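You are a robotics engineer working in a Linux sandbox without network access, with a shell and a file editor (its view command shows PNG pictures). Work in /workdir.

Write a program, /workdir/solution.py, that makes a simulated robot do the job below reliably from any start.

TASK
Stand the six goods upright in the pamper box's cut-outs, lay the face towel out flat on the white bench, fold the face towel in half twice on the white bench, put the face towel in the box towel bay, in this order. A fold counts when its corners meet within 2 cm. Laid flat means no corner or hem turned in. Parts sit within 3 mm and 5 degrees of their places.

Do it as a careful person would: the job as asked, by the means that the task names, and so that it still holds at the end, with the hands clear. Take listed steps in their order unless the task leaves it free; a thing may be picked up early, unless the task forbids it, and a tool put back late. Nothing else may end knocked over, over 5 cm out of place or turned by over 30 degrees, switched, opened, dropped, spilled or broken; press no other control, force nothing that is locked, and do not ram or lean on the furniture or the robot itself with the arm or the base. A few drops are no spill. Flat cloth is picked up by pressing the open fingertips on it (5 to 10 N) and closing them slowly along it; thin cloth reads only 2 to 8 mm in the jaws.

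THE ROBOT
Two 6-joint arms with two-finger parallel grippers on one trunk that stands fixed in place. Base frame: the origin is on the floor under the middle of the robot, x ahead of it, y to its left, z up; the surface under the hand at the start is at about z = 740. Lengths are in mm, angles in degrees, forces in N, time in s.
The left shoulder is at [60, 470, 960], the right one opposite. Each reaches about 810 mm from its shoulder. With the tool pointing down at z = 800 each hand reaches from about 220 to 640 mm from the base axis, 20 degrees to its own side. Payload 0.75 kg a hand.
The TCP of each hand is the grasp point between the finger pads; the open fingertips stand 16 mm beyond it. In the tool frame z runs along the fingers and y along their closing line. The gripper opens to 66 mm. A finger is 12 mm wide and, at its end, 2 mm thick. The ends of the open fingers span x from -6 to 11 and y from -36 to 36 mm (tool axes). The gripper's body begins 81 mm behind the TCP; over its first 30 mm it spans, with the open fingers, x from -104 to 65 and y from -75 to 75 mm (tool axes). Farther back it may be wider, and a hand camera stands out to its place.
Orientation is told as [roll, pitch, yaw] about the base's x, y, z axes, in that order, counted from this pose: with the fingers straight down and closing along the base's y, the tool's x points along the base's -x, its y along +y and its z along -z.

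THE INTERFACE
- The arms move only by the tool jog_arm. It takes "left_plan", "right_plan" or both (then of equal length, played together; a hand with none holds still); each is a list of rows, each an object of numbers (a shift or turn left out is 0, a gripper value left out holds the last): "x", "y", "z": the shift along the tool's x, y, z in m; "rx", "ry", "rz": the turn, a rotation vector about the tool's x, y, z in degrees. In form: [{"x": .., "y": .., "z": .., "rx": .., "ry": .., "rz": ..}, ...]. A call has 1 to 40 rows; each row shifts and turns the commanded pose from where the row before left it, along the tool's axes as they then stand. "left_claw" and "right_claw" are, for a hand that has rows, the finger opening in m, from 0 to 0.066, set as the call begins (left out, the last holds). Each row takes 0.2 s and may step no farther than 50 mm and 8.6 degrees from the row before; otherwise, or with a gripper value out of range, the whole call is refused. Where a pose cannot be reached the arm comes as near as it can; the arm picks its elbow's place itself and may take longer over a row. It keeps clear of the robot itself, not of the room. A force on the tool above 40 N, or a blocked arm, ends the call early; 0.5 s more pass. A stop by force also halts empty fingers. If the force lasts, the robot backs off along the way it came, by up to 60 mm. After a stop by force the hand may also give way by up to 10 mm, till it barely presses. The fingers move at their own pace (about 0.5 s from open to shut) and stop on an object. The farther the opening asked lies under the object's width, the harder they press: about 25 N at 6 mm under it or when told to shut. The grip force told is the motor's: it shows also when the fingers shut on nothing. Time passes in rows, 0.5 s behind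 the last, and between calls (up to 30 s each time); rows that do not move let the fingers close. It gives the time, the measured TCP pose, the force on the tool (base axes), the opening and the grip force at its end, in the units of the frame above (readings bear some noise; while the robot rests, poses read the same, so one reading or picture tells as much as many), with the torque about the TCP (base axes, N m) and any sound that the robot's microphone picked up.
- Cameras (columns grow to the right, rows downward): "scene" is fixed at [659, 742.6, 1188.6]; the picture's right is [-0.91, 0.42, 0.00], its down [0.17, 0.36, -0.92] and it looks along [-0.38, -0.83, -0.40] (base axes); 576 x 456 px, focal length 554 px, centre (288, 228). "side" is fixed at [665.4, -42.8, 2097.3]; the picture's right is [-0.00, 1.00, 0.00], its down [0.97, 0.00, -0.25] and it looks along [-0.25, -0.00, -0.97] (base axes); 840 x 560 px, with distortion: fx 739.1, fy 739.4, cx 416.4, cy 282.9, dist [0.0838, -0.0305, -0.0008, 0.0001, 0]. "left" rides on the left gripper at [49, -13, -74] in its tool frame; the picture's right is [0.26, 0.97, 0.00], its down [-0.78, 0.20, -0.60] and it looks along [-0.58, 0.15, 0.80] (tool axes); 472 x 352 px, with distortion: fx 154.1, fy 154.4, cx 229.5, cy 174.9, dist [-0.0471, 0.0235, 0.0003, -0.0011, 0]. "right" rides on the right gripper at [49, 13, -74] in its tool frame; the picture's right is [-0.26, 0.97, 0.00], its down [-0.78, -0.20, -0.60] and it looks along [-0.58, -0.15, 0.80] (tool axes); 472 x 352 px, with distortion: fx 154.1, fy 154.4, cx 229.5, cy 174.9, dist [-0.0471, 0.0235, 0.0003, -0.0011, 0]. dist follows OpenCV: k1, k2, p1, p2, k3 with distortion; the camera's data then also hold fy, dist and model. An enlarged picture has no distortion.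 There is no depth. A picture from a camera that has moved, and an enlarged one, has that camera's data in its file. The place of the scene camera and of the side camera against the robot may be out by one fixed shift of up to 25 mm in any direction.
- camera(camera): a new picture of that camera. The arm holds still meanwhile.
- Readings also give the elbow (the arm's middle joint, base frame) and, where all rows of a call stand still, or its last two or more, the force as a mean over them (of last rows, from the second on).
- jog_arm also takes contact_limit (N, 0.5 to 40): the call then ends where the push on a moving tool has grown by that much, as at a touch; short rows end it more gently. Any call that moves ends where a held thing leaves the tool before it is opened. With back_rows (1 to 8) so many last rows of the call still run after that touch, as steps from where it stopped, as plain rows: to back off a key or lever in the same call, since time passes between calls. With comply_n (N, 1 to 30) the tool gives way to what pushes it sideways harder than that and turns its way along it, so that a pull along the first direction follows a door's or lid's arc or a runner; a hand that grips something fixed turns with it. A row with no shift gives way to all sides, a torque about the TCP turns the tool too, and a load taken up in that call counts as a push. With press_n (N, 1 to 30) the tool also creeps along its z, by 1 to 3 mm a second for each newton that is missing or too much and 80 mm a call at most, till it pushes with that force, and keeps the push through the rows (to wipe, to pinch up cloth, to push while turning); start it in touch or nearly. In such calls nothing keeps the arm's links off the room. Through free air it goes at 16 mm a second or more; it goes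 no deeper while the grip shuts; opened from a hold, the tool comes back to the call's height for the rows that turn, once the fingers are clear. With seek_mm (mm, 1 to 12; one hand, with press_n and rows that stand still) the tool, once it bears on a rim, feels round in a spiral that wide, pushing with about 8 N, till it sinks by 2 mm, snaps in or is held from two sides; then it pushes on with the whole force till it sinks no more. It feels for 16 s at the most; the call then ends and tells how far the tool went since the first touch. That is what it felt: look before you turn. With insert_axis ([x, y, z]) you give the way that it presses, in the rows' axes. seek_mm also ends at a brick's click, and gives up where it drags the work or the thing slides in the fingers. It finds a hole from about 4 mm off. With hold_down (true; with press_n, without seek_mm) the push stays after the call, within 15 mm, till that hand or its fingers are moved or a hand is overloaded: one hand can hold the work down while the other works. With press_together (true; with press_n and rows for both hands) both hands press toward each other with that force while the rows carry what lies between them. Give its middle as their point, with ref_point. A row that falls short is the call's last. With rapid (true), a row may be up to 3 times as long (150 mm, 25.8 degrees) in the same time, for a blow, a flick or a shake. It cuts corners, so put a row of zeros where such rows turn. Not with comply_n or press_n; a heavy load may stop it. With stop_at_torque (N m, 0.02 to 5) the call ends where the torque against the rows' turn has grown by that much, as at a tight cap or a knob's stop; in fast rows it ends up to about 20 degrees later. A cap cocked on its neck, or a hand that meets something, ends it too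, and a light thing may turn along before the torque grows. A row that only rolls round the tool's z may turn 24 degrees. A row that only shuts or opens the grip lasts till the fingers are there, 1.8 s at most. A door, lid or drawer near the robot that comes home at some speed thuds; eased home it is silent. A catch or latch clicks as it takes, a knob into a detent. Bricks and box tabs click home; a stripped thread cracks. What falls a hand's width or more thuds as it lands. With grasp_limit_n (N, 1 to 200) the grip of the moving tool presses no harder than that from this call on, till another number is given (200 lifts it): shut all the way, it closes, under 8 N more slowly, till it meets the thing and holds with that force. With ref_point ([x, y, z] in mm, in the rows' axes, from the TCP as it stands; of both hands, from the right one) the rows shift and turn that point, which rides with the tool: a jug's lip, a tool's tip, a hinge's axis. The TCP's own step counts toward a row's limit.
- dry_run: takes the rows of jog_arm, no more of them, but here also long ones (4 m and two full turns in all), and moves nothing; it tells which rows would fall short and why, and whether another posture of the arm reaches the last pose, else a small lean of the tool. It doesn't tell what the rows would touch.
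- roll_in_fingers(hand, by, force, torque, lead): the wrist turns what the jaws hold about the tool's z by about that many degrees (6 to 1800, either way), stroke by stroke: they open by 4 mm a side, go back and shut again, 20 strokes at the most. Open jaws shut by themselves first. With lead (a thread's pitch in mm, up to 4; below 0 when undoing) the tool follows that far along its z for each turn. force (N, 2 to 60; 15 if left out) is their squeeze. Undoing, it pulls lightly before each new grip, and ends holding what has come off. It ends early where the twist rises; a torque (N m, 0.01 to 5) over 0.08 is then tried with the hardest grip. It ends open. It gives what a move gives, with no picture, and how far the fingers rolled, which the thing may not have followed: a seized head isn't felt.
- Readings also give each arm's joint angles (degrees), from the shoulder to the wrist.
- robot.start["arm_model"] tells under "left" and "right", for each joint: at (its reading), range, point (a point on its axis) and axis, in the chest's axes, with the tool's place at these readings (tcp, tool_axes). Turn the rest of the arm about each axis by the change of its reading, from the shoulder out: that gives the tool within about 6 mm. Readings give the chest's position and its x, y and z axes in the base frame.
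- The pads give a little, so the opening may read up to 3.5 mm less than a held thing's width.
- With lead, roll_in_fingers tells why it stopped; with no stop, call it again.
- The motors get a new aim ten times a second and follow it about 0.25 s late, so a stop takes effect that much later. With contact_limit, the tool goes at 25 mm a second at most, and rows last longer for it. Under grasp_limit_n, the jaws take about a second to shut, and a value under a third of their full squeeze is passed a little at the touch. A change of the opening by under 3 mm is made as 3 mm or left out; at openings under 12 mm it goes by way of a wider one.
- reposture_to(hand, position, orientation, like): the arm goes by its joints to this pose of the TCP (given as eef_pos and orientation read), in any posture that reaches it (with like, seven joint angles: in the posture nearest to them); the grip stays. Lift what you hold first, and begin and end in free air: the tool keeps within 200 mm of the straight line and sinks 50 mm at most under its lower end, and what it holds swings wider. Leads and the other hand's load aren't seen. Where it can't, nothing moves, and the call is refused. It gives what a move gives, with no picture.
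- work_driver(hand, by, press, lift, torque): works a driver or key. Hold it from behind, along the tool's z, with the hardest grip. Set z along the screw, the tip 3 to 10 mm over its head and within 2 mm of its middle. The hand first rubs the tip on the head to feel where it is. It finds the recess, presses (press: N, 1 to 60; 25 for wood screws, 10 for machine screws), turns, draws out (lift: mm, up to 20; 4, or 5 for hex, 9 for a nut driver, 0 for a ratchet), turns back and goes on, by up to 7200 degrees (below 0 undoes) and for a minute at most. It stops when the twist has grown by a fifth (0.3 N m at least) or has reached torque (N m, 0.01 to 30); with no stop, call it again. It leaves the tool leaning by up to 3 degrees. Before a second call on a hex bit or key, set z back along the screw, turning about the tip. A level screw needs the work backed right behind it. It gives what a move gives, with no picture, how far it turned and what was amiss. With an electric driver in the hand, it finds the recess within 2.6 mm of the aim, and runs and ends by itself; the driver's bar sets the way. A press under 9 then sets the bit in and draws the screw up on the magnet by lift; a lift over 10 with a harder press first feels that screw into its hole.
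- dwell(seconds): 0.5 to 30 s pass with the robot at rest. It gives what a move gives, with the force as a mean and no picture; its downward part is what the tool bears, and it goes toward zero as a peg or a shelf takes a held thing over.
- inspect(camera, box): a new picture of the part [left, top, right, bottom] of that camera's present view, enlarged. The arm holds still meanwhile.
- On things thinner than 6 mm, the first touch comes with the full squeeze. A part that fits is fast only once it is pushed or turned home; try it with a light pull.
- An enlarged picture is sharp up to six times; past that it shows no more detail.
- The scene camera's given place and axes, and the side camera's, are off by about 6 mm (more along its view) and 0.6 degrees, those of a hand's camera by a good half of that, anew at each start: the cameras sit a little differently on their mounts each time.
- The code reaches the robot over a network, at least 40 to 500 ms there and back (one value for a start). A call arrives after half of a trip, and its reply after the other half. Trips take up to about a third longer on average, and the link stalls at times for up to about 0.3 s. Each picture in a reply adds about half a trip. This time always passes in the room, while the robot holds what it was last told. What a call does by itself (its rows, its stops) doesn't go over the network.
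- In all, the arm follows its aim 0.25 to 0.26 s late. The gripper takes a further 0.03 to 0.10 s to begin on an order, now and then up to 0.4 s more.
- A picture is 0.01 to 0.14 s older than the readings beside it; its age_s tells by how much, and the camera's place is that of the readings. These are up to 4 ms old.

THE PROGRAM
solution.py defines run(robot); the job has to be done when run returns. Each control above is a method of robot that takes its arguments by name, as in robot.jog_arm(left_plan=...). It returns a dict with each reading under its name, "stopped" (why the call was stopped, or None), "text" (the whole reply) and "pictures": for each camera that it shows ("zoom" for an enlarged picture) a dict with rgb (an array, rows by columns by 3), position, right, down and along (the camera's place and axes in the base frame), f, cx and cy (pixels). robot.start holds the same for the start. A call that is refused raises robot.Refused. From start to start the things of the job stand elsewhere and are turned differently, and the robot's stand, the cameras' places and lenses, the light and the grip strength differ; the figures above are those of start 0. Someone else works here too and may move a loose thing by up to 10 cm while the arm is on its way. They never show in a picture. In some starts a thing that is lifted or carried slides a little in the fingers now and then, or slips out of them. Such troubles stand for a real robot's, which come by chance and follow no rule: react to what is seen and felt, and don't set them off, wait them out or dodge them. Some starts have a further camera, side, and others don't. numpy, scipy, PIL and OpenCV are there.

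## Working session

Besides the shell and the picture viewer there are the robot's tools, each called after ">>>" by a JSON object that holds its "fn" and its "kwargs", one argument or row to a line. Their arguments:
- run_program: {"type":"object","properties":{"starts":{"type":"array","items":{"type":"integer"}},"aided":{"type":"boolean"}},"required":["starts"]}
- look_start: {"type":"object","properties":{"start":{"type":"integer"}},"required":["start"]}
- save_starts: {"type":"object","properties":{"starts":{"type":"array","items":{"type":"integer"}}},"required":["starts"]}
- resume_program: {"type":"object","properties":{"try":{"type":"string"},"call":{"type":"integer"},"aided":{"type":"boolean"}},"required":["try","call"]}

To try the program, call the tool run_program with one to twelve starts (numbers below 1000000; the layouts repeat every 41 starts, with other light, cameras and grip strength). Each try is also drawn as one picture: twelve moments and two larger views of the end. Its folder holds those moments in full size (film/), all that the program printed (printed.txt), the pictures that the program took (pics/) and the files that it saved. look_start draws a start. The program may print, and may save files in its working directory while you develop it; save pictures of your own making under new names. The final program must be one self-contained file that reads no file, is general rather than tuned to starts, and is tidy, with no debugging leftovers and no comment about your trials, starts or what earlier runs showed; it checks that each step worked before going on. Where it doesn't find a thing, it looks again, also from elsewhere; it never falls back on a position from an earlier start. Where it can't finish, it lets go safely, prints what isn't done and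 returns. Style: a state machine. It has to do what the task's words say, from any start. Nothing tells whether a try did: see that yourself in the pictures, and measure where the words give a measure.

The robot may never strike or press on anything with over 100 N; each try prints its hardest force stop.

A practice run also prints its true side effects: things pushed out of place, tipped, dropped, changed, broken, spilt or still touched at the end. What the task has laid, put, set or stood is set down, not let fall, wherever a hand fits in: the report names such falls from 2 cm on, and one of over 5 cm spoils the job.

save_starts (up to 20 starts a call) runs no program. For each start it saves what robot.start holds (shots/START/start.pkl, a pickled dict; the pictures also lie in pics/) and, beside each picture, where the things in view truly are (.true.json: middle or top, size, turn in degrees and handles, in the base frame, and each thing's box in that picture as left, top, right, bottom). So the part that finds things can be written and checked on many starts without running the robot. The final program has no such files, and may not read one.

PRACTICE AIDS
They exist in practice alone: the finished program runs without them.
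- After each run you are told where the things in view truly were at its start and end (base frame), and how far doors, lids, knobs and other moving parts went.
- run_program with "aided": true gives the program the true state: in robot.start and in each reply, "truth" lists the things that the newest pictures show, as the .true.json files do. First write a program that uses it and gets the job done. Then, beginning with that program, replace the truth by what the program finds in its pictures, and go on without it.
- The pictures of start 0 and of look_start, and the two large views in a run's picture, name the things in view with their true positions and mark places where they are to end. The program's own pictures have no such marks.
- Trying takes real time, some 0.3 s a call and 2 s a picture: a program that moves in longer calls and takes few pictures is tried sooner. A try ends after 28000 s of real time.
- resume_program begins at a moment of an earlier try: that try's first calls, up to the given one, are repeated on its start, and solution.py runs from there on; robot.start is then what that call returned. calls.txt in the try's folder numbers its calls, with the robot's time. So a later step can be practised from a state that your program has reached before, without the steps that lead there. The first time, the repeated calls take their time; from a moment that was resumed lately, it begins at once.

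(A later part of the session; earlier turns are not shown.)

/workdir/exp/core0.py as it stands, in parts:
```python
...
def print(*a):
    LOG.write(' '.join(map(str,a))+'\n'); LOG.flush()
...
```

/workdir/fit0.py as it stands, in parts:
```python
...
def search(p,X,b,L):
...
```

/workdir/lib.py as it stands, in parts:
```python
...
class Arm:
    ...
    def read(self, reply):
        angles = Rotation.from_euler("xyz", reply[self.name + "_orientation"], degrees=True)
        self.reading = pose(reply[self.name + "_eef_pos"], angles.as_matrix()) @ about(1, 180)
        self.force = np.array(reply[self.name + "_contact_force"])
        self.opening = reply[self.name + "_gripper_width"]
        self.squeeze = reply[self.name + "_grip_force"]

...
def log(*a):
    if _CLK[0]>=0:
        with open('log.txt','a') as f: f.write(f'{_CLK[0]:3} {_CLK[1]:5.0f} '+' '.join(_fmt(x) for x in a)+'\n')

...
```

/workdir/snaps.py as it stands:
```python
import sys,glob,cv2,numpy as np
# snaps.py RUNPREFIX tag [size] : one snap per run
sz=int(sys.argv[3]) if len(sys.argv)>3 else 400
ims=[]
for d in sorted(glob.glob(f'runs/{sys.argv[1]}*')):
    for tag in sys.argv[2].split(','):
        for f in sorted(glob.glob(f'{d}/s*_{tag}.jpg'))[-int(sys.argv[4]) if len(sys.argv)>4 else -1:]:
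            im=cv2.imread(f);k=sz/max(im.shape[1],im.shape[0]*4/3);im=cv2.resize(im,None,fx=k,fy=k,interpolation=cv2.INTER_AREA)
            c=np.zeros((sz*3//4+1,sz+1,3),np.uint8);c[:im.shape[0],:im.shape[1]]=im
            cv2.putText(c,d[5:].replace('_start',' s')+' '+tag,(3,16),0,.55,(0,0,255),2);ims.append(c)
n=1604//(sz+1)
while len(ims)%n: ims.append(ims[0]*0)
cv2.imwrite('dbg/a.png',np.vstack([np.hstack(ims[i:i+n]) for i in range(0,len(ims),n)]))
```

View /workdir/dbg/a.png

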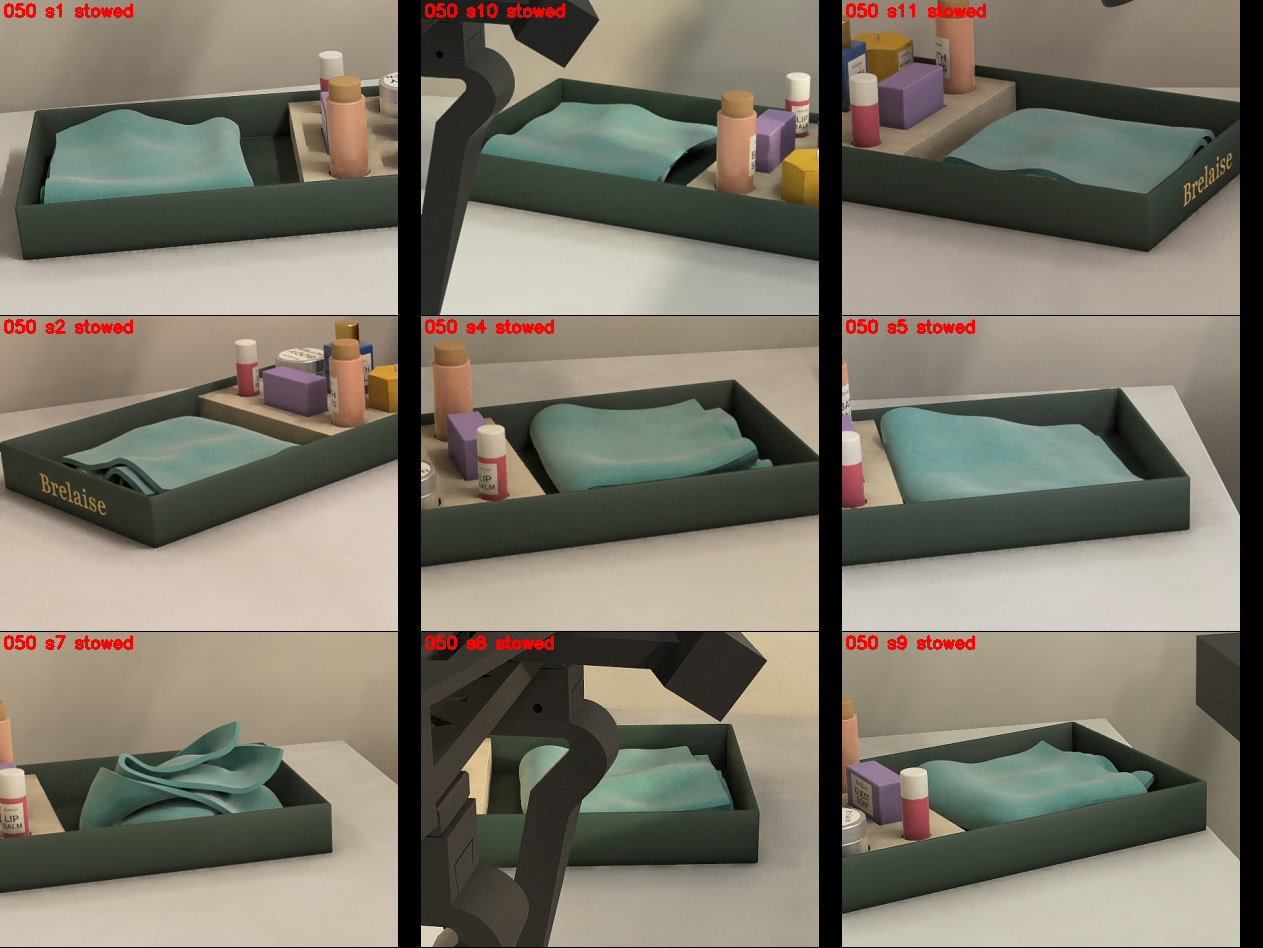

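```bash
cd /workdir; for k in 1 2 4 5 7 8 9 10 11; do echo == $k; sed -n '/== stow/,$p' runs/050_start$k/log.txt | grep -E " down | pinched | corner " | sed 's/| T.*//' | cut -c1-160 | head -3; done; sed -n '/== stow/,$p' runs/050_start7/log.txt | cut -c1-240 | head -40; cat st.py
```

```text
== 1
363   648 corner right 1 [387.75 -170.28 740.0] [2.42 0.83 0.0]
366   652 down ('right', '[-3.22 1.26 -1.65]', '[-2.4 -1.9 12.2]')
367   654 pinched [[8.9 28.2]] 
== 2
310   595 corner right 1 [390.9 -169.31 740.0] [7.37 -0.7 0.0]
313   600 down ('right', '[-2.15 -0.82 -0.49]', '[-2.7 -2.9 14.8]')
314   601 pinched [[9.4 22.0]] 
== 4
482  1051 corner right 1 [393.82 -170.64 740.0] [-2.65 -0.98 0.0]
485  1056 down ('right', '[-2.17 -3.37 -1.11]', '[-3.3 -4.5 16.1]')
486  1058 pinched [[8.7 23.9]] 
== 5
386   762 corner right 1 [409.29 -174.2 740.0] [3.69 -0.53 0.0]
389   767 down ('right', '[-0.06 -2.17 -1.24]', '[-2.9 -3.1 13.8]')
390   773 pinched [[8.8 10.7]] 
== 7
388   843 corner right 1 [388.23 -174.51 740.0] [6.42 -1.61 0.0]
391   848 down ('right', '[-4.59 -1.78 -1.2]', '[-9.1 -7.0 16.4]')
406   876 corner right 1 [391.46 -171.9 740.0] [6.08 1.92 0.0]
== 8
323   610 corner right 1 [389.55 -170.23 740.0] [6.55 -0.74 0.0]
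326   614 down ('right', '[-3.17 -3.37 -1.68]', '[-9.9 -9.2 17.8]')
327   616 pinched [[9.1 25.9]] 
== 9
515  1086 corner right 1 [414.92 -166.82 740.0] [3.13 0.09 0.0]
518  1090 down ('right', '[-2.77 -2.95 -1.66]', '[-5.1 -6.0 14.2]')
519  1092 pinched [[8.6 23.7]] 
== 10
322   628 corner right 1 [388.28 -171.5 740.0] [2.25 -1.7 0.0]
325   632 down ('right', '[-3.38 -2.01 -0.62]', '[-6.3 -5.1 12.9]')
326   634 pinched [[9.0 24.5]] 
== 11
426   796 corner right 1 [383.95 -160.96 740.0] [2.26 9.35 0.0]
429   800 down ('right', '[-0.2 -0.93 -0.82]', '[-0.5 -1.8 12.5]')
430   802 pinched [[8.6 32.5]] 
384   834 == stow 
386   839 box [0.43 0.18 -0.5 -0.13 0.02 -0.06] 0.98 198
388   843 corner right 1 [388.23 -174.51 740.0] [6.42 -1.61 0.0]
388   843 before stow SPREAD 15.0 2:[0.0 0.0] 1:[0.0 6.0] 0:[-11.0 10.0] 3:[-10.0 -5.0] z [ 4.  8. 11. 22.]
391   848 down ('right', '[-4.59 -1.78 -1.2]', '[-9.1 -7.0 16.4]')
392   850 STOPPED stopped in row 1 (right hand): the force on the tool passed its limit at 40 N (the readings are from after the stop); the commanded pose is now the measured one
392   850 TROUBLE stopped in row 1 (right hand): the force on the tool passed its limit at 40 N (the readings are from after the stop); the commanded pose is now the measured one
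392   850 == recover 
396   856 == inspect_towel 
402   867 towel [384.62 -59.01 740.0] 0.28 1.00 2
402   867 shape [163.02 164.3 148.28 153.97] [16.46 14.62 2.5 1.81] 1.14 [[271.57 -57.11] [385.37 -173.82] [494.17 -50.71] [383.79 48.31]] | T [[384 -163 753] [389 -152 749] [394 -152 744] [400 -163 762]] open 0.28 top 776.0
402   867 == bring_quarter 
402   867 == stow 
404   872 box [0.04 -0.09 -0.5 -0.08 0.03 0.0] 0.98 194
406   876 corner right 1 [391.46 -171.9 740.0] [6.08 1.92 0.0]
406   876 before stow SPREAD 16.0 2:[0.0 0.0] 1:[0.0 5.0] 0:[-11.0 10.0] 3:[-11.0 -6.0] z [ 4.  9. 13. 22.]
409   882 down ('right', '[-1.27 -1.2 -1.29]', '[-1.8 -3.3 13.1]')
410   884 pinched [[7.0 30.0]] | T [[385 -153 760] [390 -151 754] [395 -150 748] [401 -157 781]] open 0.26 top 781.0
411   888 route -90 13.68 40.00 | T [[385 -85 992] [391 -85 985] [395 -89 977] [401 -85 1013]] open 0.14 top 1013.0
415   915 released | T [[401 -340 790] [399 -355 780] [437 -465 775] [388 -344 804]] open 0.15 top 812.0
420   932 stowed | T [[365 -390 804] [397 -402 826] [487 -482 771] [358 -378 747]] open 0.2 top 826.0 ERR(right,left) [13.39 -3.72] [-120.29 -5.45]
420   932 == inspect_bay 
426   948 == return_box 
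428   952 box [-0.6 -0.06 -0.28 0.0 0.01 -0.03] 0.99 135
431   957 wall [0.38 -0.36 0.86 -0.26 0.06 -0.02] 3.60
432   964 slid [520.0 26.0 740.0 yaw -91.3 lean 0.0] [527.2 16.9 739.3 yaw -92.8 lean 0.5]
435   968 box [-0.28 1.05 -0.37 -0.1 -0.0 -0.67] 0.99 134
435   968 slid to [528.3 17.2 740.0 yaw -93.5 lean 0.0]
import sys,glob,re,numpy as np
for d in sorted(glob.glob(f'runs/{sys.argv[1]}*')):
    L=open(d+'/log.txt').read().splitlines()
    k=[i for i,l in enumerate(L) if '== stow' in l]
    if not k: continue
    def T(l): return np.array(re.findall(r'-?\d+\.?\d*',l[l.find('| T')+3:l.find('open')]),float).reshape(4,3)
    prev=[l for l in L[:k[-1]] if '| T' in l][-1];c=T(prev);o=np.argsort(c[:,2])
    S=L[k[-1]:]
    pin=[l for l in S if ' pinched ' in l][0];hang=[l for l in S if ' route ' in l][0];dn=[l for l in S if ' down ' in l][0]
    print(d[5:],re.search(r'pinched (\S+ \S+)',pin)[1],dn[dn.find("'["):][:24],'hang z',(T(hang)[o,2]-T(hang)[o[0],2]),'final z',T([l for l in S if ' stowed ' in l][0])[o,2]-744, hang.split('|')[0][15:])
```

```bash
cd /workdir; grep -A14 -E "^--(392|412|413|414|415) " runs/050_start7/replies.txt | grep -vE "^left|chest|elbow" | cut -c1-260; grep -A14 -E "^--(390|391) " runs/050_start5/replies.txt | grep -vE "^left|chest|elbow"| cut -c1-260; sed -n '/== stow/,$p' runs/050_start5/log.txt | cut -c1-240 | head -12; sed -n '385,420p' runs/050_start7/calls.txt | cut -c1-150
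```

```text
--392 clock: 849.6
right_eef_pos: [393.5, -157.7, 763.5]
right_orientation: [14.1, -0.3, -1.4]
right_contact_force: [1.7, 1.2, 0.6]
right_mean force: [-8.28, -8.13, 14.86]
right_wrist_torque: [0.21, -0.15, -0.1]
--
--412 clock: 894.5
right_eef_pos: [486.4, -448.6, 996.0]
right_orientation: [1.5, 0.5, -134.7]
right_contact_force: [-10.5, -0.2, -3.7]
right_wrist_torque: [0.07, -0.31, 0.12]
right_gripper_width: 5.9
right_grip_force: 26.1
--
--413 clock: 903.4
right_eef_pos: [435.5, -395.0, 876.2]
right_orientation: [-11.9, -15.5, -9.9]
right_contact_force: [1.5, 0.1, 2.8]
right_wrist_torque: [0.09, 0.12, -0.17]
right_gripper_width: 5.9
right_grip_force: 25.8
--
--414 clock: 912.3
right_eef_pos: [411.2, -371.1, 840.2]
right_orientation: [28.8, 7.0, -144.3]
right_contact_force: [2.5, 1.4, 2.1]
right_wrist_torque: [0.0, 0.06, -0.27]
right_gripper_width: 5.9
right_grip_force: 25.9
--
--415 clock: 915.0
right_eef_pos: [388.3, -348.1, 787.5]
right_orientation: [39.1, 2.3, -135.0]
right_contact_force: [1.1, 0.7, 4.3]
right_wrist_torque: [0.36, 0.06, 0.0]
right_gripper_width: 5.9
right_grip_force: 25.5
--390 clock: 773.2
right_eef_pos: [407.9, -155.5, 764.2]
right_orientation: [14.2, 2.0, -0.5]
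right_contact_force: [-0.2, 1.3, 11.6]
right_mean force: [-0.25, 0.5, 11.42]
right_wrist_torque: [0.03, 0.15, 0.08]
--
--391 clock: 777.4
right_eef_pos: [411.8, -86.4, 995.3]
right_orientation: [-0.8, 1.7, -0.5]
right_contact_force: [-10.4, -11.5, -4.6]
right_wrist_torque: [0.26, -0.11, 0.0]
right_gripper_width: 7.6
right_grip_force: 7.0
382   755 == stow 
384   759 box [-0.55 0.83 -1.42 0.02 0.14 0.09] 0.97 197
386   762 corner right 1 [409.29 -174.2 740.0] [3.69 -0.53 0.0]
386   762 before stow SPREAD 17.5 2:[0.0 0.0] 0:[-14.0 9.0] 1:[1.0 0.0] 3:[-12.0 -4.0] z [ 3.  6.  9. 19.]
389   767 down ('right', '[-0.06 -2.17 -1.24]', '[-2.9 -3.1 13.8]')
390   773 pinched [[8.8 10.7]] | T [[396 -154 764] [406 -152 751] [406 -164 743] [408 -156 780]] open 0.26 top 780.0
391   777 route -90 18.12 40.00 | T [[400 -83 996] [411 -84 983] [475 -184 752] [413 -80 1010]] open 0.17 top 1010.0
393   786 released | T [[331 -470 790] [347 -469 777] [411 -494 747] [341 -485 800]] open 0.3 top 800.0
397   793 stowed | T [[324 -490 749] [344 -479 747] [411 -494 747] [339 -496 757]] open 0.31 top 796.0 SPREAD 87.1 1:[0.0 0.0] 2:[30.0 -62.0] 0:[-21.0 9.0] 3:[-16.0 -7.0] z [ 7.  7.  9. 17.]
397   793 == inspect_bay 
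403   809 == return_box 
405   812 box [0.15 -0.53 0.31 -0.1 0.36 0.12] 0.78 114
385 839.1 s jog_arm
386 839.5 s camera
387 843.1 s jog_arm
388 843.5 s inspect
389 845.4 s jog_arm
390 847.0 s jog_arm
391 848.5 s jog_arm
392 849.6 s jog_arm
393 851.4 s jog_arm
394 854.3 s jog_arm
395 855.3 s reposture_to
396 856.4 s reposture_to
397 860.2 s jog_arm
398 860.6 s inspect
399 863.8 s jog_arm
400 864.2 s inspect
401 867.0 s jog_arm
402 867.4 s inspect
403 872.0 s jog_arm
404 872.5 s camera
405 876.2 s jog_arm
406 876.6 s inspect
407 878.5 s jog_arm
408 880.1 s jog_arm
409 881.6 s jog_arm
410 883.9 s jog_arm
411 888.1 s jog_arm
412 894.5 s jog_arm
413 903.4 s jog_arm
414 912.3 s jog_arm
415 915.0 s jog_arm
416 917.4 s jog_arm
417 920.1 s jog_arm
418 929.0 s jog_arm
419 931.6 s jog_arm
420 932.0 s inspect
```

```bash
cd /workdir; cat src/10_arm.py
```

```text
# ------------------------------------------------------------------ geometry

UP = np.array([0.0, 0.0, 1.0])
FINGERTIPS = np.array([3.4, 0.0, 16.0])


class Trouble(Exception):
    """A step that did not work; the state machine decides how to go on."""


class GiveUp(Exception):
    """A reason why the job cannot be finished."""


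class Stopped(Trouble):
    """A move that the robot ended early."""


def first(entry):
    return entry[0]


def unit(v):
    return np.asarray(v, float) / (np.linalg.norm(v, axis=-1, keepdims=True) + 1e-12)


def wrap(angle, period=360.0):
    return (angle + period / 2) % period - period / 2


def heading(v):
    return float(np.degrees(np.arctan2(v[1], v[0])))


def toward(angle):
    return np.array([np.cos(np.radians(angle)), np.sin(np.radians(angle)), 0.0])


def at_height(p, z):
    return np.array([p[0], p[1], z], float)


def turn(vector):
    return Rotation.from_rotvec(vector, degrees=True).as_matrix()


def turn_vector(matrix):
    return Rotation.from_matrix(matrix).as_rotvec(degrees=True)


def pose(place=(0, 0, 0), axes=None):
    T = np.eye(4)
    T[:3, 3] = place
    if axes is not None:
        T[:3, :3] = axes
    return T


def about(axis, angle):
    """The pose that is turned about axis 0, 1 or 2."""
    c, s = np.cos(np.radians(angle)), np.sin(np.radians(angle))
    i, j = (axis + 1) % 3, (axis + 2) % 3
    T = np.eye(4)
    T[i, i], T[i, j], T[j, i], T[j, j] = c, -s, s, c
    return T


def inverse(T):
    return pose(-T[:3, :3].T @ T[:3, 3], T[:3, :3].T)


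def apply(T, points):
    return np.asarray(points, float) @ T[:3, :3].T + T[:3, 3]


def shifted(T, shift):
    return pose(T[:3, 3] + shift, T[:3, :3])


def nudge(change):
    """The pose made of a shift and a turn vector."""
    return pose(change[:3], turn(change[3:]))


def difference(A, B):
    """The shift and the turn vector that lead from A to B, in the axes of A."""
    change = inverse(A) @ B
    return np.concatenate([change[:3, 3], turn_vector(change[:3, :3])])


def upright(place, yaw):
    return pose(place) @ about(2, yaw)


def yaw_of(T):
    return heading(T[:2, 0])


def lean_of(T):
    return float(np.degrees(np.arccos(np.clip(T[2, 2], -1, 1))))


def blend(A, B, share):
    part = turn(turn_vector(B[:3, :3] @ A[:3, :3].T) * share)
    return pose(A[:3, 3] + share * (B[:3, 3] - A[:3, 3]), part @ A[:3, :3])


def tool(place, facing, tilt=0.0):
    """A tool pose whose camera looks along `facing`; with tilt the fingers point that way too."""
    return pose(place) @ about(2, facing) @ about(1, 180 - tilt)


def tips_at(place, facing, lean=0.0, way=0.0):
    """The tool pose that has the fingertips at a place, leaning so that they point toward `way`."""
    return pose(place, turn(lean * toward(way - 90))) @ tool([0, 0, 0], facing) @ pose(-FINGERTIPS)


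# ------------------------------------------------------------------ arms


def told_pose(picture):
    axes = Rotation.from_matrix(np.transpose([picture["right"], picture["down"], picture["along"]]))
    return pose(picture["position"], axes.as_matrix())


class Lens:
    """How points in a camera's frame map to its pixels."""

    def __init__(self, picture):
        self.size = np.array(np.shape(picture["rgb"])[1::-1])
        self.focal = np.array([picture["f"], picture.get("fy", picture["f"])])
        self.centre = np.array([picture["cx"], picture["cy"]])
        self.dist = np.array(picture.get("dist", np.zeros(5)), float)

    def project(self, points):
        x, y = np.moveaxis(points[..., :2] / np.maximum(points[..., 2:], 1e-3), -1, 0).clip(-9, 9)
        k1, k2, p1, p2, k3 = self.dist
        r2 = np.minimum(x * x + y * y, 4)
        scale = 1 + r2 * (k1 + r2 * (k2 + r2 * k3))
        bent = [x * scale + 2 * p1 * x * y + p2 * (r2 + 2 * x * x), y * scale + p1 * (r2 + 2 * y * y) + 2 * p2 * x * y]
        return np.stack(bent, -1) * self.focal + self.centre

    def rays(self, pixels):
        flat = (np.reshape(pixels, (-1, 1, 2)) - self.centre) / self.focal
        straight = cv2.undistortPoints(flat, np.eye(3), self.dist)[:, 0]
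        return unit(np.column_stack([straight, np.ones(len(straight))]))


class Arm:
    """Kinematics and state of one arm.

    The joints are: azimuth, lean of the upper arm, bend of the elbow, roll of the forearm, pitch
    and roll of the wrist. They truly stand `offsets` away from where the motors read them. `goal`
    is the true pose that is wanted and `aim` what the robot was told to get there.
    """

    def __init__(self, name, start):
        model = start["arm_model"][name]
        points = np.array(model["point"]) + start["chest position"]
        self.name = name
        self.side = 1 if name == "left" else -1
        self.shoulder = points[1]
        self.upper = np.linalg.norm(points[3] - points[1])
        self.fore = np.linalg.norm(points[5] - points[3])
        self.hand = np.linalg.norm(np.array(model["tcp"]) - model["point"][5])
        self.offsets = np.zeros(6)
        self.read(start)
        self.camera = self.camera_as_told = inverse(self.reading) @ told_pose(start["pictures"][name])
        self.lens = Lens(start["pictures"][name])
        self.halt()
        used = [0, 1, 3, 4, 5, 6]
        zero = np.array(model["at"])[used] - self.joints(self.reading)
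        zero[[0, 3, 5]] = 0
        self.limits = np.array(model["range"])[used] - zero[:, None]

    def read(self, reply):
        angles = Rotation.from_euler("xyz", reply[self.name + "_orientation"], degrees=True)
        self.reading = pose(reply[self.name + "_eef_pos"], angles.as_matrix()) @ about(1, 180)
        self.force = np.array(reply[self.name + "_contact_force"])
        self.opening = reply[self.name + "_gripper_width"]
        self.squeeze = reply[self.name + "_grip_force"]

    def forward(self, q):
        elbow = upright(self.shoulder, q[0]) @ about(1, q[1]) @ pose(UP * self.upper)
        wrist = elbow @ about(1, q[2]) @ pose(UP * self.fore)
        return wrist @ about(2, q[3]) @ about(1, q[4]) @ about(2, q[5]) @ pose(UP * self.hand)

    def wrist(self, T):
        return T[:3, 3] - self.hand * T[:3, 2] - self.shoulder

    def forearm(self, T):
        """Points from the wrist toward the elbow."""
        azimuth, lean = self.joints(T)[:2]
        elbow = apply(about(2, azimuth) @ about(1, lean), UP * self.upper)
        return self.shoulder + np.linspace(self.wrist(T), elbow, 6)[:4]

    def joints(self, T):
        w = self.wrist(T)
        a, b, d = self.upper, self.fore, np.linalg.norm(w)
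        bend = np.arccos(np.clip((d * d - a * a - b * b) / (2 * a * b), -1, 1))
        lean = np.arctan2(np.hypot(w[0], w[1]), w[2]) - np.arctan2(b * np.sin(bend), a + b * np.cos(bend))
        R = (about(2, heading(w)) @ about(1, np.degrees(lean + bend)))[:3, :3].T @ T[:3, :3]
        rest = np.arctan2(R[1, 2], R[0, 2]), np.arccos(np.clip(R[2, 2], -1, 1)), np.arctan2(R[2, 1], -R[2, 0])
        return np.array([heading(w), *np.degrees([lean, bend, *rest])])

    def ease(self, T):
        """Degrees by which the pose stays off joint limits, a straight elbow and a straight wrist."""
        q = self.joints(T) - self.offsets
        room = np.minimum(q - self.limits[:, 0], self.limits[:, 1] - q).min()
        beyond = max(0.0, np.linalg.norm(self.wrist(T)) - self.upper - self.fore)
        return min(room - 3, (q[2] - 18) / 2, q[4] - 15, 100 - abs(q[3])) - beyond

    def within_reach(self, T):
        """The pose, drawn toward the shoulder if the elbow would have to be straight."""
        w = self.wrist(T)
        most = np.sqrt(max((self.upper + self.fore - 6) ** 2 - w[2] ** 2, 1))
        return shifted(T, -toward(heading(w)) * max(0.0, np.hypot(w[0], w[1]) - most))

    def reaching(self, place, facing, least=0):
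        """The pose with the fingertips at a place that leans outward no more than the reach demands."""
        tried = []
        for lean in range(least, 60, 5):
            T = tips_at(place, facing, lean, self.bearing(place))
            tried.append((self.ease(T), T))
            if tried[-1][0] > 4:
                break
        return max(tried, key=first)[1]

    def leg(self, A, B):
        """The way from A to B as a function of the share gone; wide turns go the way the joints can."""
        a, b = self.joints(A), self.joints(B)
        if abs(b[5] - a[5]) < 100:
            return lambda share: blend(A, B, share)
        return lambda share: pose(blend(A, B, share)[:3, 3], self.forward(a + share * (b - a))[:3, :3])

    def bearing(self, place):
        return heading(np.asarray(place)[:2] - self.shoulder[:2])

    def distance(self, place):
        return float(np.linalg.norm(np.asarray(place)[:2] - self.shoulder[:2]))

    def truly(self, reading):
        return self.forward(self.joints(reading) + self.offsets)

    @property
    def now(self):
        return self.truly(self.reading)

    @property
    def tips(self):
        return apply(self.now, FINGERTIPS)

    def halt(self):
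        self.aim, self.goal = self.reading, self.now
        self.trim, self.slack = np.zeros(6), np.zeros(6)

    def command(self, T, press=0.0):
        """The aim for the next goal: each joint is told to lead by what weight and friction take away."""
        q = self.joints(self.within_reach(T))
        lever = self.distance(T[:3, 3] - 100 * T[:3, 2]) / 1000
        lead = np.array([0.15, 0.26 - lever + press, -0.11, 0.2, 0.27, 0.22])
        play = np.array([0.28, 3.6 * lever - 0.13, 0.9, 0.36, 0.48, 0.45])
        self.slack = np.clip(self.slack + 5 * (q - self.joints(self.within_reach(self.goal))), -play, 0)
        self.goal = T
        return self.within_reach(self.forward(q - self.offsets + lead + self.slack + self.trim))

    def learn(self, gain=1.0):
        """Make later aims allow for what the joints now lack, in free air."""
        lack = self.joints(self.within_reach(self.goal)) - self.joints(self.now)
        self.trim = (self.trim + gain * lack).clip(-1.2, 1.2)


def row(before, after):
    values = difference(before, after) / [1000, 1000, 1000, 1, 1, 1]
    return dict(zip(("x", "y", "z", "rx", "ry", "rz"), map(float, values)))
```

```bash
cd /workdir; for k in 1 2 4 5 6 7 8 9 10 11; do echo == $k; tac runs/050_start$k/log.txt | sed '/== fold_again/q' | tac | sed '/== inspect/q' | grep -E " pinched | bite | over | fold2  | corner " | sed 's/open 0.[0-9]* top [0-9.]*//' | cut -c11-200 ; done; python3 snaps.py 050 fold2 320
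```

```text
== 1
corner left 2 [459.85 519.14 740.0] [-0.87 2.45 0.0]
pinched [[4.9 28.4]] | T [[452 522 760] [463 232 760] [476 234 743] [445 529 750]] 
bite [10.35 67.35]
corner right 1 [470.63 236.52 740.0] [2.13 24.31 0.0]
over [-31.33 59.94 32.03] | T [[469 239 782] [463 232 760] [476 234 743] [460 263 796]] 
== 2
corner left 2 [468.31 516.91 740.0] [-0.14 -1.48 0.0]
pinched [[7.5 13.9]] | T [[455 529 760] [457 241 759] [465 244 745] [452 539 743]] 
bite [12.06 66.72]
corner right 1 [467.19 236.55 740.0] [1.23 24.99 0.0]
over [-31.36 60.91 30.23] | T [[462 240 763] [459 243 756] [466 247 745] [460 286 795]] 
== 4
corner left 2 [472.46 514.67 740.0] [3.74 -1.21 0.0]
pinched [[6.7 11.2]] | T [[443 493 765] [463 229 743] [458 231 749] [424 474 774]] 
bite [9.43 64.58]
corner right 1 [472.68 226.64 740.0] [7.16 13.09 0.0]
over [-30.95 58.71 33.38] | T [[456 248 773] [463 229 743] [458 231 749] [447 227 758]] 
== 5
corner left 2 [470.64 517.97 740.0] [-1.84 -3.0 0.0]
pinched [[9.6 32.8]] | T [[459 524 767] [462 238 760] [468 235 743] [457 533 745]] 
bite [12.13 68.85]
corner right 1 [469.49 230.66 740.0] [-5.69 13.74 0.0]
over [-31.7 59.89 31.16] | T [[464 226 782] [462 238 760] [467 236 743] [460 262 803]] 
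== 6
corner left 2 [474.92 511.37 740.0] [0.2 -0.29 0.0]
pinched [[5.9 25.6]] | T [[469 522 747] [453 236 759] [458 236 743] [459 530 743]] 
bite [10.88 65.71]
corner right 1 [460.08 228.75 740.0] [-0.91 22.22 0.0]
over [-30.64 58.76 31.72] | T [[453 231 762] [457 235 755] [458 236 743] [444 288 803]] 
== 7
corner left 2 [466.21 520.32 740.0] [0.74 1.54 0.0]
pinched [[10.9 32.9]] | T [[460 524 769] [472 237 758] [480 239 746] [464 537 743]] 
bite [11.83 67.16]
corner right 1 [474.44 235.85 740.0] [0.57 20.84 0.0]
over [-30.19 59.18 32.84] | T [[476 238 785] [472 238 758] [480 240 746] [481 249 789]] 
== 8
corner left 2 [472.68 516.41 740.0] [1.2 0.73 0.0]
pinched [[6.6 16.1]] | T [[466 518 766] [457 237 760] [464 241 744] [459 531 751]] 
bite [11.47 66.02]
corner right 1 [463.4 234.58 740.0] [-4.05 24.76 0.0]
over [-32.75 58.98 31.57] | T [[461 235 757] [462 235 751] [464 241 744] [463 252 780]] 
== 9
corner left 2 [476.31 515.14 740.0] [-0.18 1.98 0.0]
pinched [[7.0 11.8]] | T [[456 513 754] [459 234 743] [460 233 749] [442 505 783]] 
bite [10.6 65.24]
corner right 1 [461.8 231.19 740.0] [-0.1 21.26 0.0]
over [-30.53 57.13 32.07] | T [[454 256 781] [459 234 743] [460 233 748] [439 232 755]] 
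== 10
corner left 2 [468.2 517.14 740.0] [-0.55 -1.29 0.0]
pinched [[6.0 32.8]] | T [[466 518 765] [462 236 758] [471 241 745] [453 534 745]] 
bite [12.53 64.25]
corner right 1 [462.81 234.09 740.0] [-2.81 24.07 0.0]
over [-32.21 57.55 32.85] | T [[453 232 754] [463 235 756] [471 241 745] [438 301 796]] 
== 11
corner left 2 [494.69 524.01 740.0] [1.57 5.01 0.0]
pinched [[4.9 33.2]] | T [[492 540 751] [454 252 763] [466 251 744] [484 546 744]] 
bite [10.44 64.94]
corner right 1 [459.8 243.75 740.0] [2.45 18.66 0.0]
over [-31.22 59.57 30.39] | T [[460 246 761] [459 249 754] [466 250 744] [454 280 799]] 
```

View /workdir/dbg/a.png

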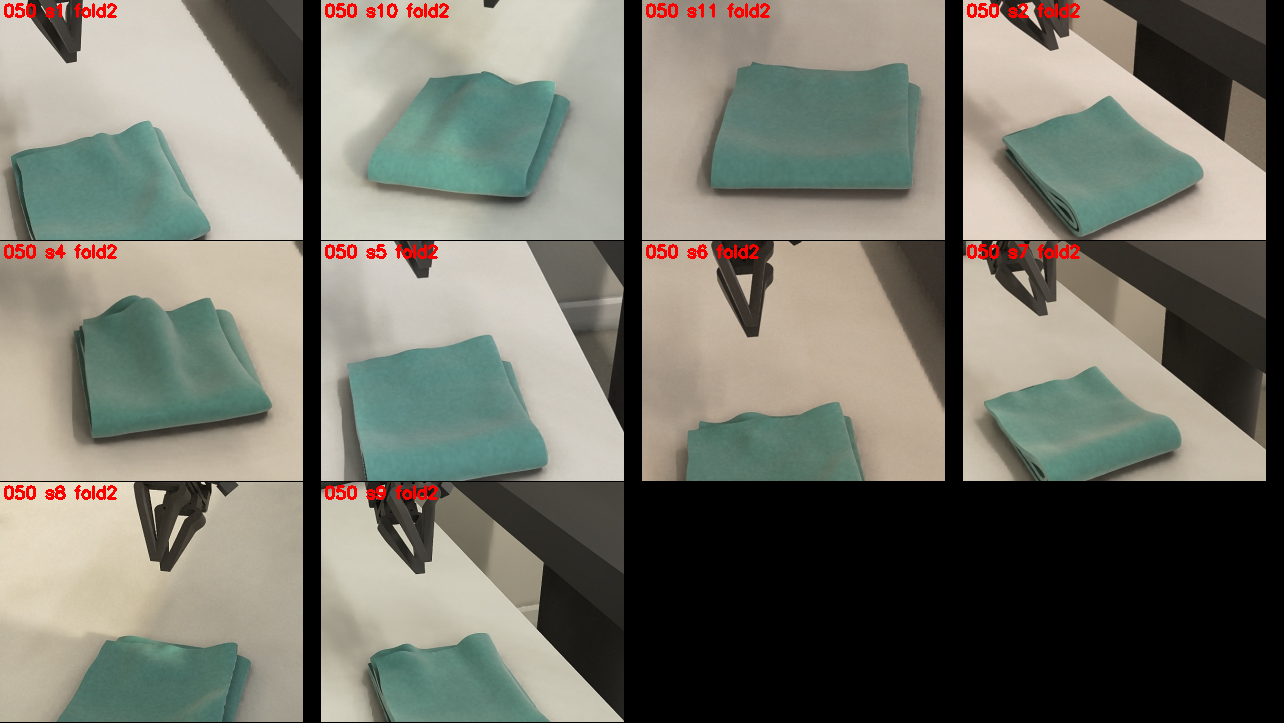

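```bash
cd /workdir; cat > f2.py <<'E'
import sys,glob,re,numpy as np
np.set_printoptions(precision=0,suppress=True,linewidth=200)
def nums(s): return np.array(re.findall(r'-?\d+\.?\d*',s),float)
def T(l): return nums(l[l.find('| T')+3:l.find('open')]).reshape(4,3)
def layers(L,k):
    c=T([l for l in L[:k] if '| T' in l][-1])
    r=np.argsort(c[:,1])[:2];r=r[np.argsort(c[r,2])]
    l=np.argsort(c[:,1])[2:];l=l[np.argsort(-c[l,2])]
    return [r[0],r[1],l[0],l[1]],c
for p in sys.argv[1:]:
  for d in sorted(glob.glob(f'runs/{p}*')):
    L=open(d+'/log.txt').read().splitlines()
    k=[i for i,l in enumerate(L) if '== fold_again' in l]
    if not k: continue
    k=k[-1];o,c=layers(L,k);S=L[k:]
    way=c[o[0]]-c[o[3]];way[2]=0;way/=np.linalg.norm(way);M=np.array([way,np.cross([0,0,1],way)]).T
    pin=[l for l in S if ' pinched ' in l][0]
    sh=[l for l in S if ' shape ' in l and '| T' in l]
    if not sh: continue
    e=T(sh[0]);q=nums(sh[0][sh[0].find('shape'):sh[0].find('| T')]);sides=q[:4];cs=q[9:17].reshape(4,2)
    rel=lambda v:(v-e[o[0],:2])@M[:2]
    print(d[5:].ljust(11),'AB'[(o[0]+o[1])%4==3 and o[0]%2 or 0],o[0],o[1],'op',re.search(r'pinched \[\[(\S+ \S+)\]\]',pin)[1].ljust(10),'pre',(c[o[1]]-c[o[0]])@M,(c[o[2]]-c[o[3]])@M,c[o[1:3],2]-740,'post',*[rel(e[i,:2]) for i in o[1:]],'outline',*[rel(v) for v in cs])
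E
python3 f2.py 049 050
```

```text
049_start0  A 2 1 op 10.0 24.6  pre [-0. -7.] [ 9. -5.] [11. 17.] post [ 1. -7.] [ 6. -7.] [-5. -2.] outline [   3. -147.] [9. 1.] [-150.    8.] [-148. -146.]
049_start10 B 1 2 op 6.0 33.0   pre [-1. -2.] [3. 1.] [17. 12.] post [ 0. -1.] [ 8. -9.] [-4. -7.] outline [  -2. -147.] [10.  0.] [-152.    5.] [-153. -144.]
049_start11 B 1 2 op 8.2 33.4   pre [-3. -9.] [ 5. -7.] [15. 24.] post [-3. -7.] [  6. -11.] [-8. -6.] outline [   0. -153.] [12. -3.] [-152.    5.] [-148. -151.]
049_start2  B 1 2 op 5.5 22.9   pre [  3. -10.] [5. 1.] [15.  9.] post [ 3. -9.] [  3. -13.] [-14. -15.] outline [   5. -144.] [10.  2.] [-147.    8.] [-153. -139.]
049_start3  B 1 2 op 11.5 25.6  pre [-7.  2.] [  1. -13.] [15. 24.] post [-7.  4.] [ 0. -6.] [-25.   7.] outline [  -2. -152.] [0. 2.] [-163.   -2.] [-156. -152.]
049_start4  B 1 2 op 4.2 33.6   pre [-4.  0.] [  4. -11.] [ 9. 25.] post [-4.  1.] [ 2. -9.] [-17.  -8.] outline [  -3. -139.] [-0. 12.] [-161.   10.] [-157. -138.]
049_start5  B 1 2 op 9.8 32.3   pre [-5. -5.] [8. 8.] [11. 17.] post [-5. -4.] [ 3. -7.] [-19. -17.] outline [  -5. -143.] [-0.  2.] [-162.    5.] [-155. -140.]
049_start6  B 1 2 op 9.8 33.0   pre [-1. -2.] [  8. -10.] [16. 25.] post [-1. -0.] [ 2. -8.] [-20.  -5.] outline [   4. -143.] [3. 1.] [-157.    5.] [-151. -143.]
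049_start7  A 2 1 op 8.4 12.6   pre [ 4. -9.] [ 8. -1.] [8. 9.] post [ 4. -9.] [  2. -12.] [-12.   2.] outline [   1. -152.] [2. 3.] [-154.    3.] [-151. -151.]
049_start8  B 1 2 op 4.9 26.3   pre [-10. -67.] [ 6. -8.] [15. 40.] post [-5. 16.] [-3. 23.] [-17.  -1.] outline [   1. -130.] [ 1. 28.] [-158.   17.] [-146. -131.]
049_start9  A 2 1 op 11.0 30.2  pre [-7. -1.] [-3. -7.] [9. 8.] post [-7. -1.] [ 3. -7.] [-20.   2.] outline [  -3. -145.] [1. 9.] [-160.   12.] [-155. -143.]
050_start1  A 2 1 op 4.9 28.4   pre [  2. -12.] [10.  1.] [20. 16.] post [ 4. -9.] [0. 3.] [-12.  -0.] outline [  -8. -152.] [-4.  4.] [-158.   -2.] [-154. -152.]
050_start10 A 2 1 op 6.0 32.8   pre [  5. -10.] [11. -1.] [18. 19.] post [ 6. -7.] [  8. -17.] [-6.  3.] outline [   5. -150.] [7. 6.] [-152.    1.] [-147. -151.]
050_start11 A 2 1 op 4.9 33.2   pre [  2. -11.] [ 7. -0.] [22.  9.] post [ 2. -6.] [ 3. -5.] [-10.   4.] outline [   4. -151.] [12.  5.] [-149.    5.] [-147. -152.]
050_start2  A 2 1 op 7.5 13.9   pre [ 4. -8.] [ 8. -4.] [19. 16.] post [ 5. -4.] [ 8. -2.] [-3.  4.] outline [  11. -146.] [15. 11.] [-146.    6.] [-142. -145.]
050_start4  B 1 2 op 6.7 11.2   pre [-2. -6.] [ 4. -5.] [ 9. 22.] post [-2. -6.] [  3. -10.] [-18.  -7.] outline [  -4. -143.] [-4.  6.] [-163.    9.] [-152. -142.]
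050_start5  A 2 1 op 9.6 32.8   pre [-2. -5.] [ 5. -5.] [20. 19.] post [-1. -0.] [16.  4.] [ 5. 11.] outline [  21. -143.] [16. 18.] [-144.    7.] [-134. -143.]
050_start7  A 2 1 op 10.9 32.9  pre [ 3. -8.] [ 9. -8.] [18. 17.] post [ 4. -4.] [15.  1.] [ 3. 10.] outline [  15. -154.] [15.  9.] [-144.   -0.] [-133. -154.]
050_start8  A 2 1 op 6.6 16.1   pre [ 4. -8.] [ 8. -1.] [20. 13.] post [ 5. -2.] [ 6. -3.] [-9.  4.] outline [   5. -147.] [6. 8.] [-150.    2.] [-142. -148.]
050_start9  B 1 2 op 7.0 11.8   pre [2. 1.] [10. -1.] [ 9. 23.] post [1. 0.] [ 3. -4.] [-17.  -3.] outline [   1. -144.] [-1.  3.] [-156.    8.] [-148. -144.]
```

```bash
cd /workdir; ls runs | sed -n '/^03[6-9]/p;/^04[0-8]/p' | tr '\n' ' '; ls runs/038*; ls exp; cat exp/r.py exp/p.py; for d in runs/03[7-9]* runs/04[0-6]*; do echo $d $(grep -c . $d/log.txt) $(grep -m1 -iE "par|variant|exp" $d/log.txt | cut -c1-150); done; which python3; python3 -c "import mujoco" ; python3 -c "import torch"; nproc
```

```text
036_start10 037_start10 038_start10 039_start10 040_start10 041_start12 042_start12 043_start12 044_start12 045_start12 046_start12 047_start12 048_start12 calls.txt
film
film.png
log.txt
pics
printed.txt
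replies.txt
s01_free.jpg
s02_free.jpg
s03_drag.jpg
s04_drag.jpg
solution.py
states.pkl
views.pkl
core0.py
e1.py
e2.py
e3.py
e4.py
e5.py
e6.py
e7.py
g1.py
hook.py
log.py
p.py
r.py
t1.py
t2.py
t3.py
t4.py
tw.py
def run(robot):
    job,_=load_state(robot,RUN,CALL);_JOB[0]=job
    for k,v in dict(towel_place=np.array([400.0,280.0,BENCH]),open_side=0.,looks=0,ironed=0,folds=0,troubles=0,way_down=None,look_again=job.inspect_towel).items():
        if not hasattr(job,k): setattr(job,k,v)
    try: job.work(getattr(job,FROM or _))
    except _Until: pass
RUN,CALL,FROM,UNTIL='047_start12',400,'fold_again',None
runs/037_start10 13
runs/038_start10 10
runs/039_start10 12
runs/040_start10 12
runs/041_start12 21
runs/042_start12 19
runs/043_start12 8
runs/044_start12 7
runs/045_start12 48
runs/046_start12 34
/bin/python3
2Traceback (most recent call last):
  File "<string>", line 1, in <module>
    import torch
ModuleNotFoundError: No module named 'torch'
```

```bash
cd /workdir; python3 -c "import mujoco;print(mujoco.__version__)"; which gcc g++ cc clang; free -g | head -2; for d in runs/038* runs/039* runs/040*; do echo $d; cut -c1-210 $d/log.txt; done
```

```text
3.10.0
               total        used        free      shared  buff/cache   available
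Mem:               3           0           3           0           0           3
runs/038_start10
250   393 [[471.75 333.75 743.0] [505.12 36.9 743.0] [521.08 45.97 755.0] [473.77 329.76 763.0]]
253   400 down left [-5.3 2.4 0.26] [2.8 -3.4 8.5]
254   402 pinched [9.3]
256   407 19.78 [4.17 -0.65 0.69]
264   415 TRUE free [[470.0 310.0 743.0] [479.0 306.0 763.0] [489.0 318.0 751.0] [477.0 311.0 752.0]] 0.27 778.00
264   415 SPREAD fold2 20.62 [[0.0 0.0 743.0] [9.0 -4.0 763.0] [19.0 8.0 751.0] [7.0 1.0 752.0]]
267   422 [401.75 235.9 754.92] [-3.8 3.3 6.6]
268   428 [390.9 31.03 756.56] [-7.3 11.2 4.0]
276   444 TRUE drag [[377.0 -75.0 743.0] [365.0 -77.0 761.0] [365.0 -91.0 747.0] [371.0 -81.0 748.0]] 0.28 776.00
276   444 SPREAD drag 20.00 [[0.0 0.0 743.0] [-12.0 -2.0 761.0] [-12.0 -16.0 747.0] [-6.0 -6.0 748.0]]
runs/039_start10
277   445 [[377.63 -72.69 743.0] [365.64 -74.75 761.0] [365.7 -88.75 747.0] [371.66 -78.72 748.0]]
280   452 down right [-3.95 -1.58 -0.3] [-17.8 -19.3 16.0]
281   454 pinched [10.7]
283   454 TRUE pinch [[403.0 -76.0 745.0] [385.0 -75.0 784.0] [391.0 -97.0 753.0] [397.0 -85.0 756.0]] 0.24 788.00
283   454 SPREAD pinch 24.19 [[0.0 0.0 745.0] [-18.0 1.0 784.0] [-12.0 -21.0 753.0] [-6.0 -9.0 756.0]]
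285   458 TRUE lift [[350.0 -59.0 953.0] [296.0 -32.0 970.0] [339.0 -79.0 966.0] [342.0 -66.0 965.0]] 0.10 989.00
285   458 SPREAD hang 63.70 [[0.0 0.0 953.0] [-54.0 27.0 970.0] [-11.0 -20.0 966.0] [-8.0 -7.0 965.0]]
287   462 TRUE above [[412.0 -402.0 948.0] [420.0 -311.0 955.0] [389.0 -400.0 959.0] [401.0 -393.0 961.0]] 0.11 988.00
289   466 TRUE touch [[406.0 -448.0 838.0] [384.0 -422.0 858.0] [384.0 -455.0 846.0] [395.0 -448.0 850.0]] 0.16 887.00
291   468 TRUE down [[403.0 -504.0 764.0] [375.0 -473.0 782.0] [374.0 -493.0 758.0] [393.0 -502.0 777.0]] 0.23 807.00
297   475 TRUE free [[401.0 -504.0 762.0] [372.0 -477.0 759.0] [367.0 -492.0 747.0] [390.0 -502.0 774.0]] 0.26 793.00
297   475 SPREAD stowed 39.62 [[0.0 0.0 762.0] [-29.0 27.0 759.0] [-34.0 12.0 747.0] [-11.0 2.0 774.0]]
runs/040_start10
277   445 [[377.63 -72.69 743.0] [365.64 -74.75 761.0] [365.7 -88.75 747.0] [371.66 -78.72 748.0]]
280   452 down right [-2.64 -0.09 -0.93] [-6.6 -8.7 15.1]
281   454 pinched [9.8]
283   454 TRUE pinch [[380.0 -60.0 750.0] [370.0 -62.0 790.0] [371.0 -59.0 750.0] [376.0 -60.0 754.0]] 0.24 790.00
283   454 SPREAD pinch 10.20 [[0.0 0.0 750.0] [-10.0 -2.0 790.0] [-9.0 1.0 750.0] [-4.0 0.0 754.0]]
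285   459 TRUE lift [[379.0 -19.0 985.0] [371.0 -12.0 1025.0] [371.0 -18.0 986.0] [375.0 -17.0 990.0]] 0.13 1025.00
285   459 SPREAD hang 10.63 [[0.0 0.0 985.0] [-8.0 7.0 1025.0] [-8.0 1.0 986.0] [-4.0 2.0 990.0]]
287   463 TRUE above [[441.0 -370.0 978.0] [428.0 -373.0 1018.0] [434.0 -376.0 980.0] [438.0 -372.0 984.0]] 0.12 1018.00
289   466 TRUE touch [[469.0 -411.0 878.0] [460.0 -419.0 918.0] [463.0 -416.0 879.0] [467.0 -413.0 883.0]] 0.15 918.00
291   469 TRUE down [[510.0 -470.0 763.0] [502.0 -480.0 803.0] [503.0 -475.0 764.0] [507.0 -472.0 768.0]] 0.23 803.00
297   475 TRUE free [[524.0 -470.0 747.0] [519.0 -494.0 760.0] [530.0 -495.0 748.0] [529.0 -478.0 747.0]] 0.25 783.00
297   475 SPREAD stowed 25.71 [[0.0 0.0 747.0] [-5.0 -24.0 760.0] [6.0 -25.0 748.0] [5.0 -8.0 747.0]]which: no gcc in (/usr/local/sbin:/usr/local/bin:/usr/sbin:/usr/bin:/sbin:/bin)
which: no g++ in (/usr/local/sbin:/usr/local/bin:/usr/sbin:/usr/bin:/sbin:/bin)
which: no cc in (/usr/local/sbin:/usr/local/bin:/usr/sbin:/usr/bin:/sbin:/bin)
which: no clang in (/usr/local/sbin:/usr/local/bin:/usr/sbin:/usr/bin:/sbin:/bin)
```

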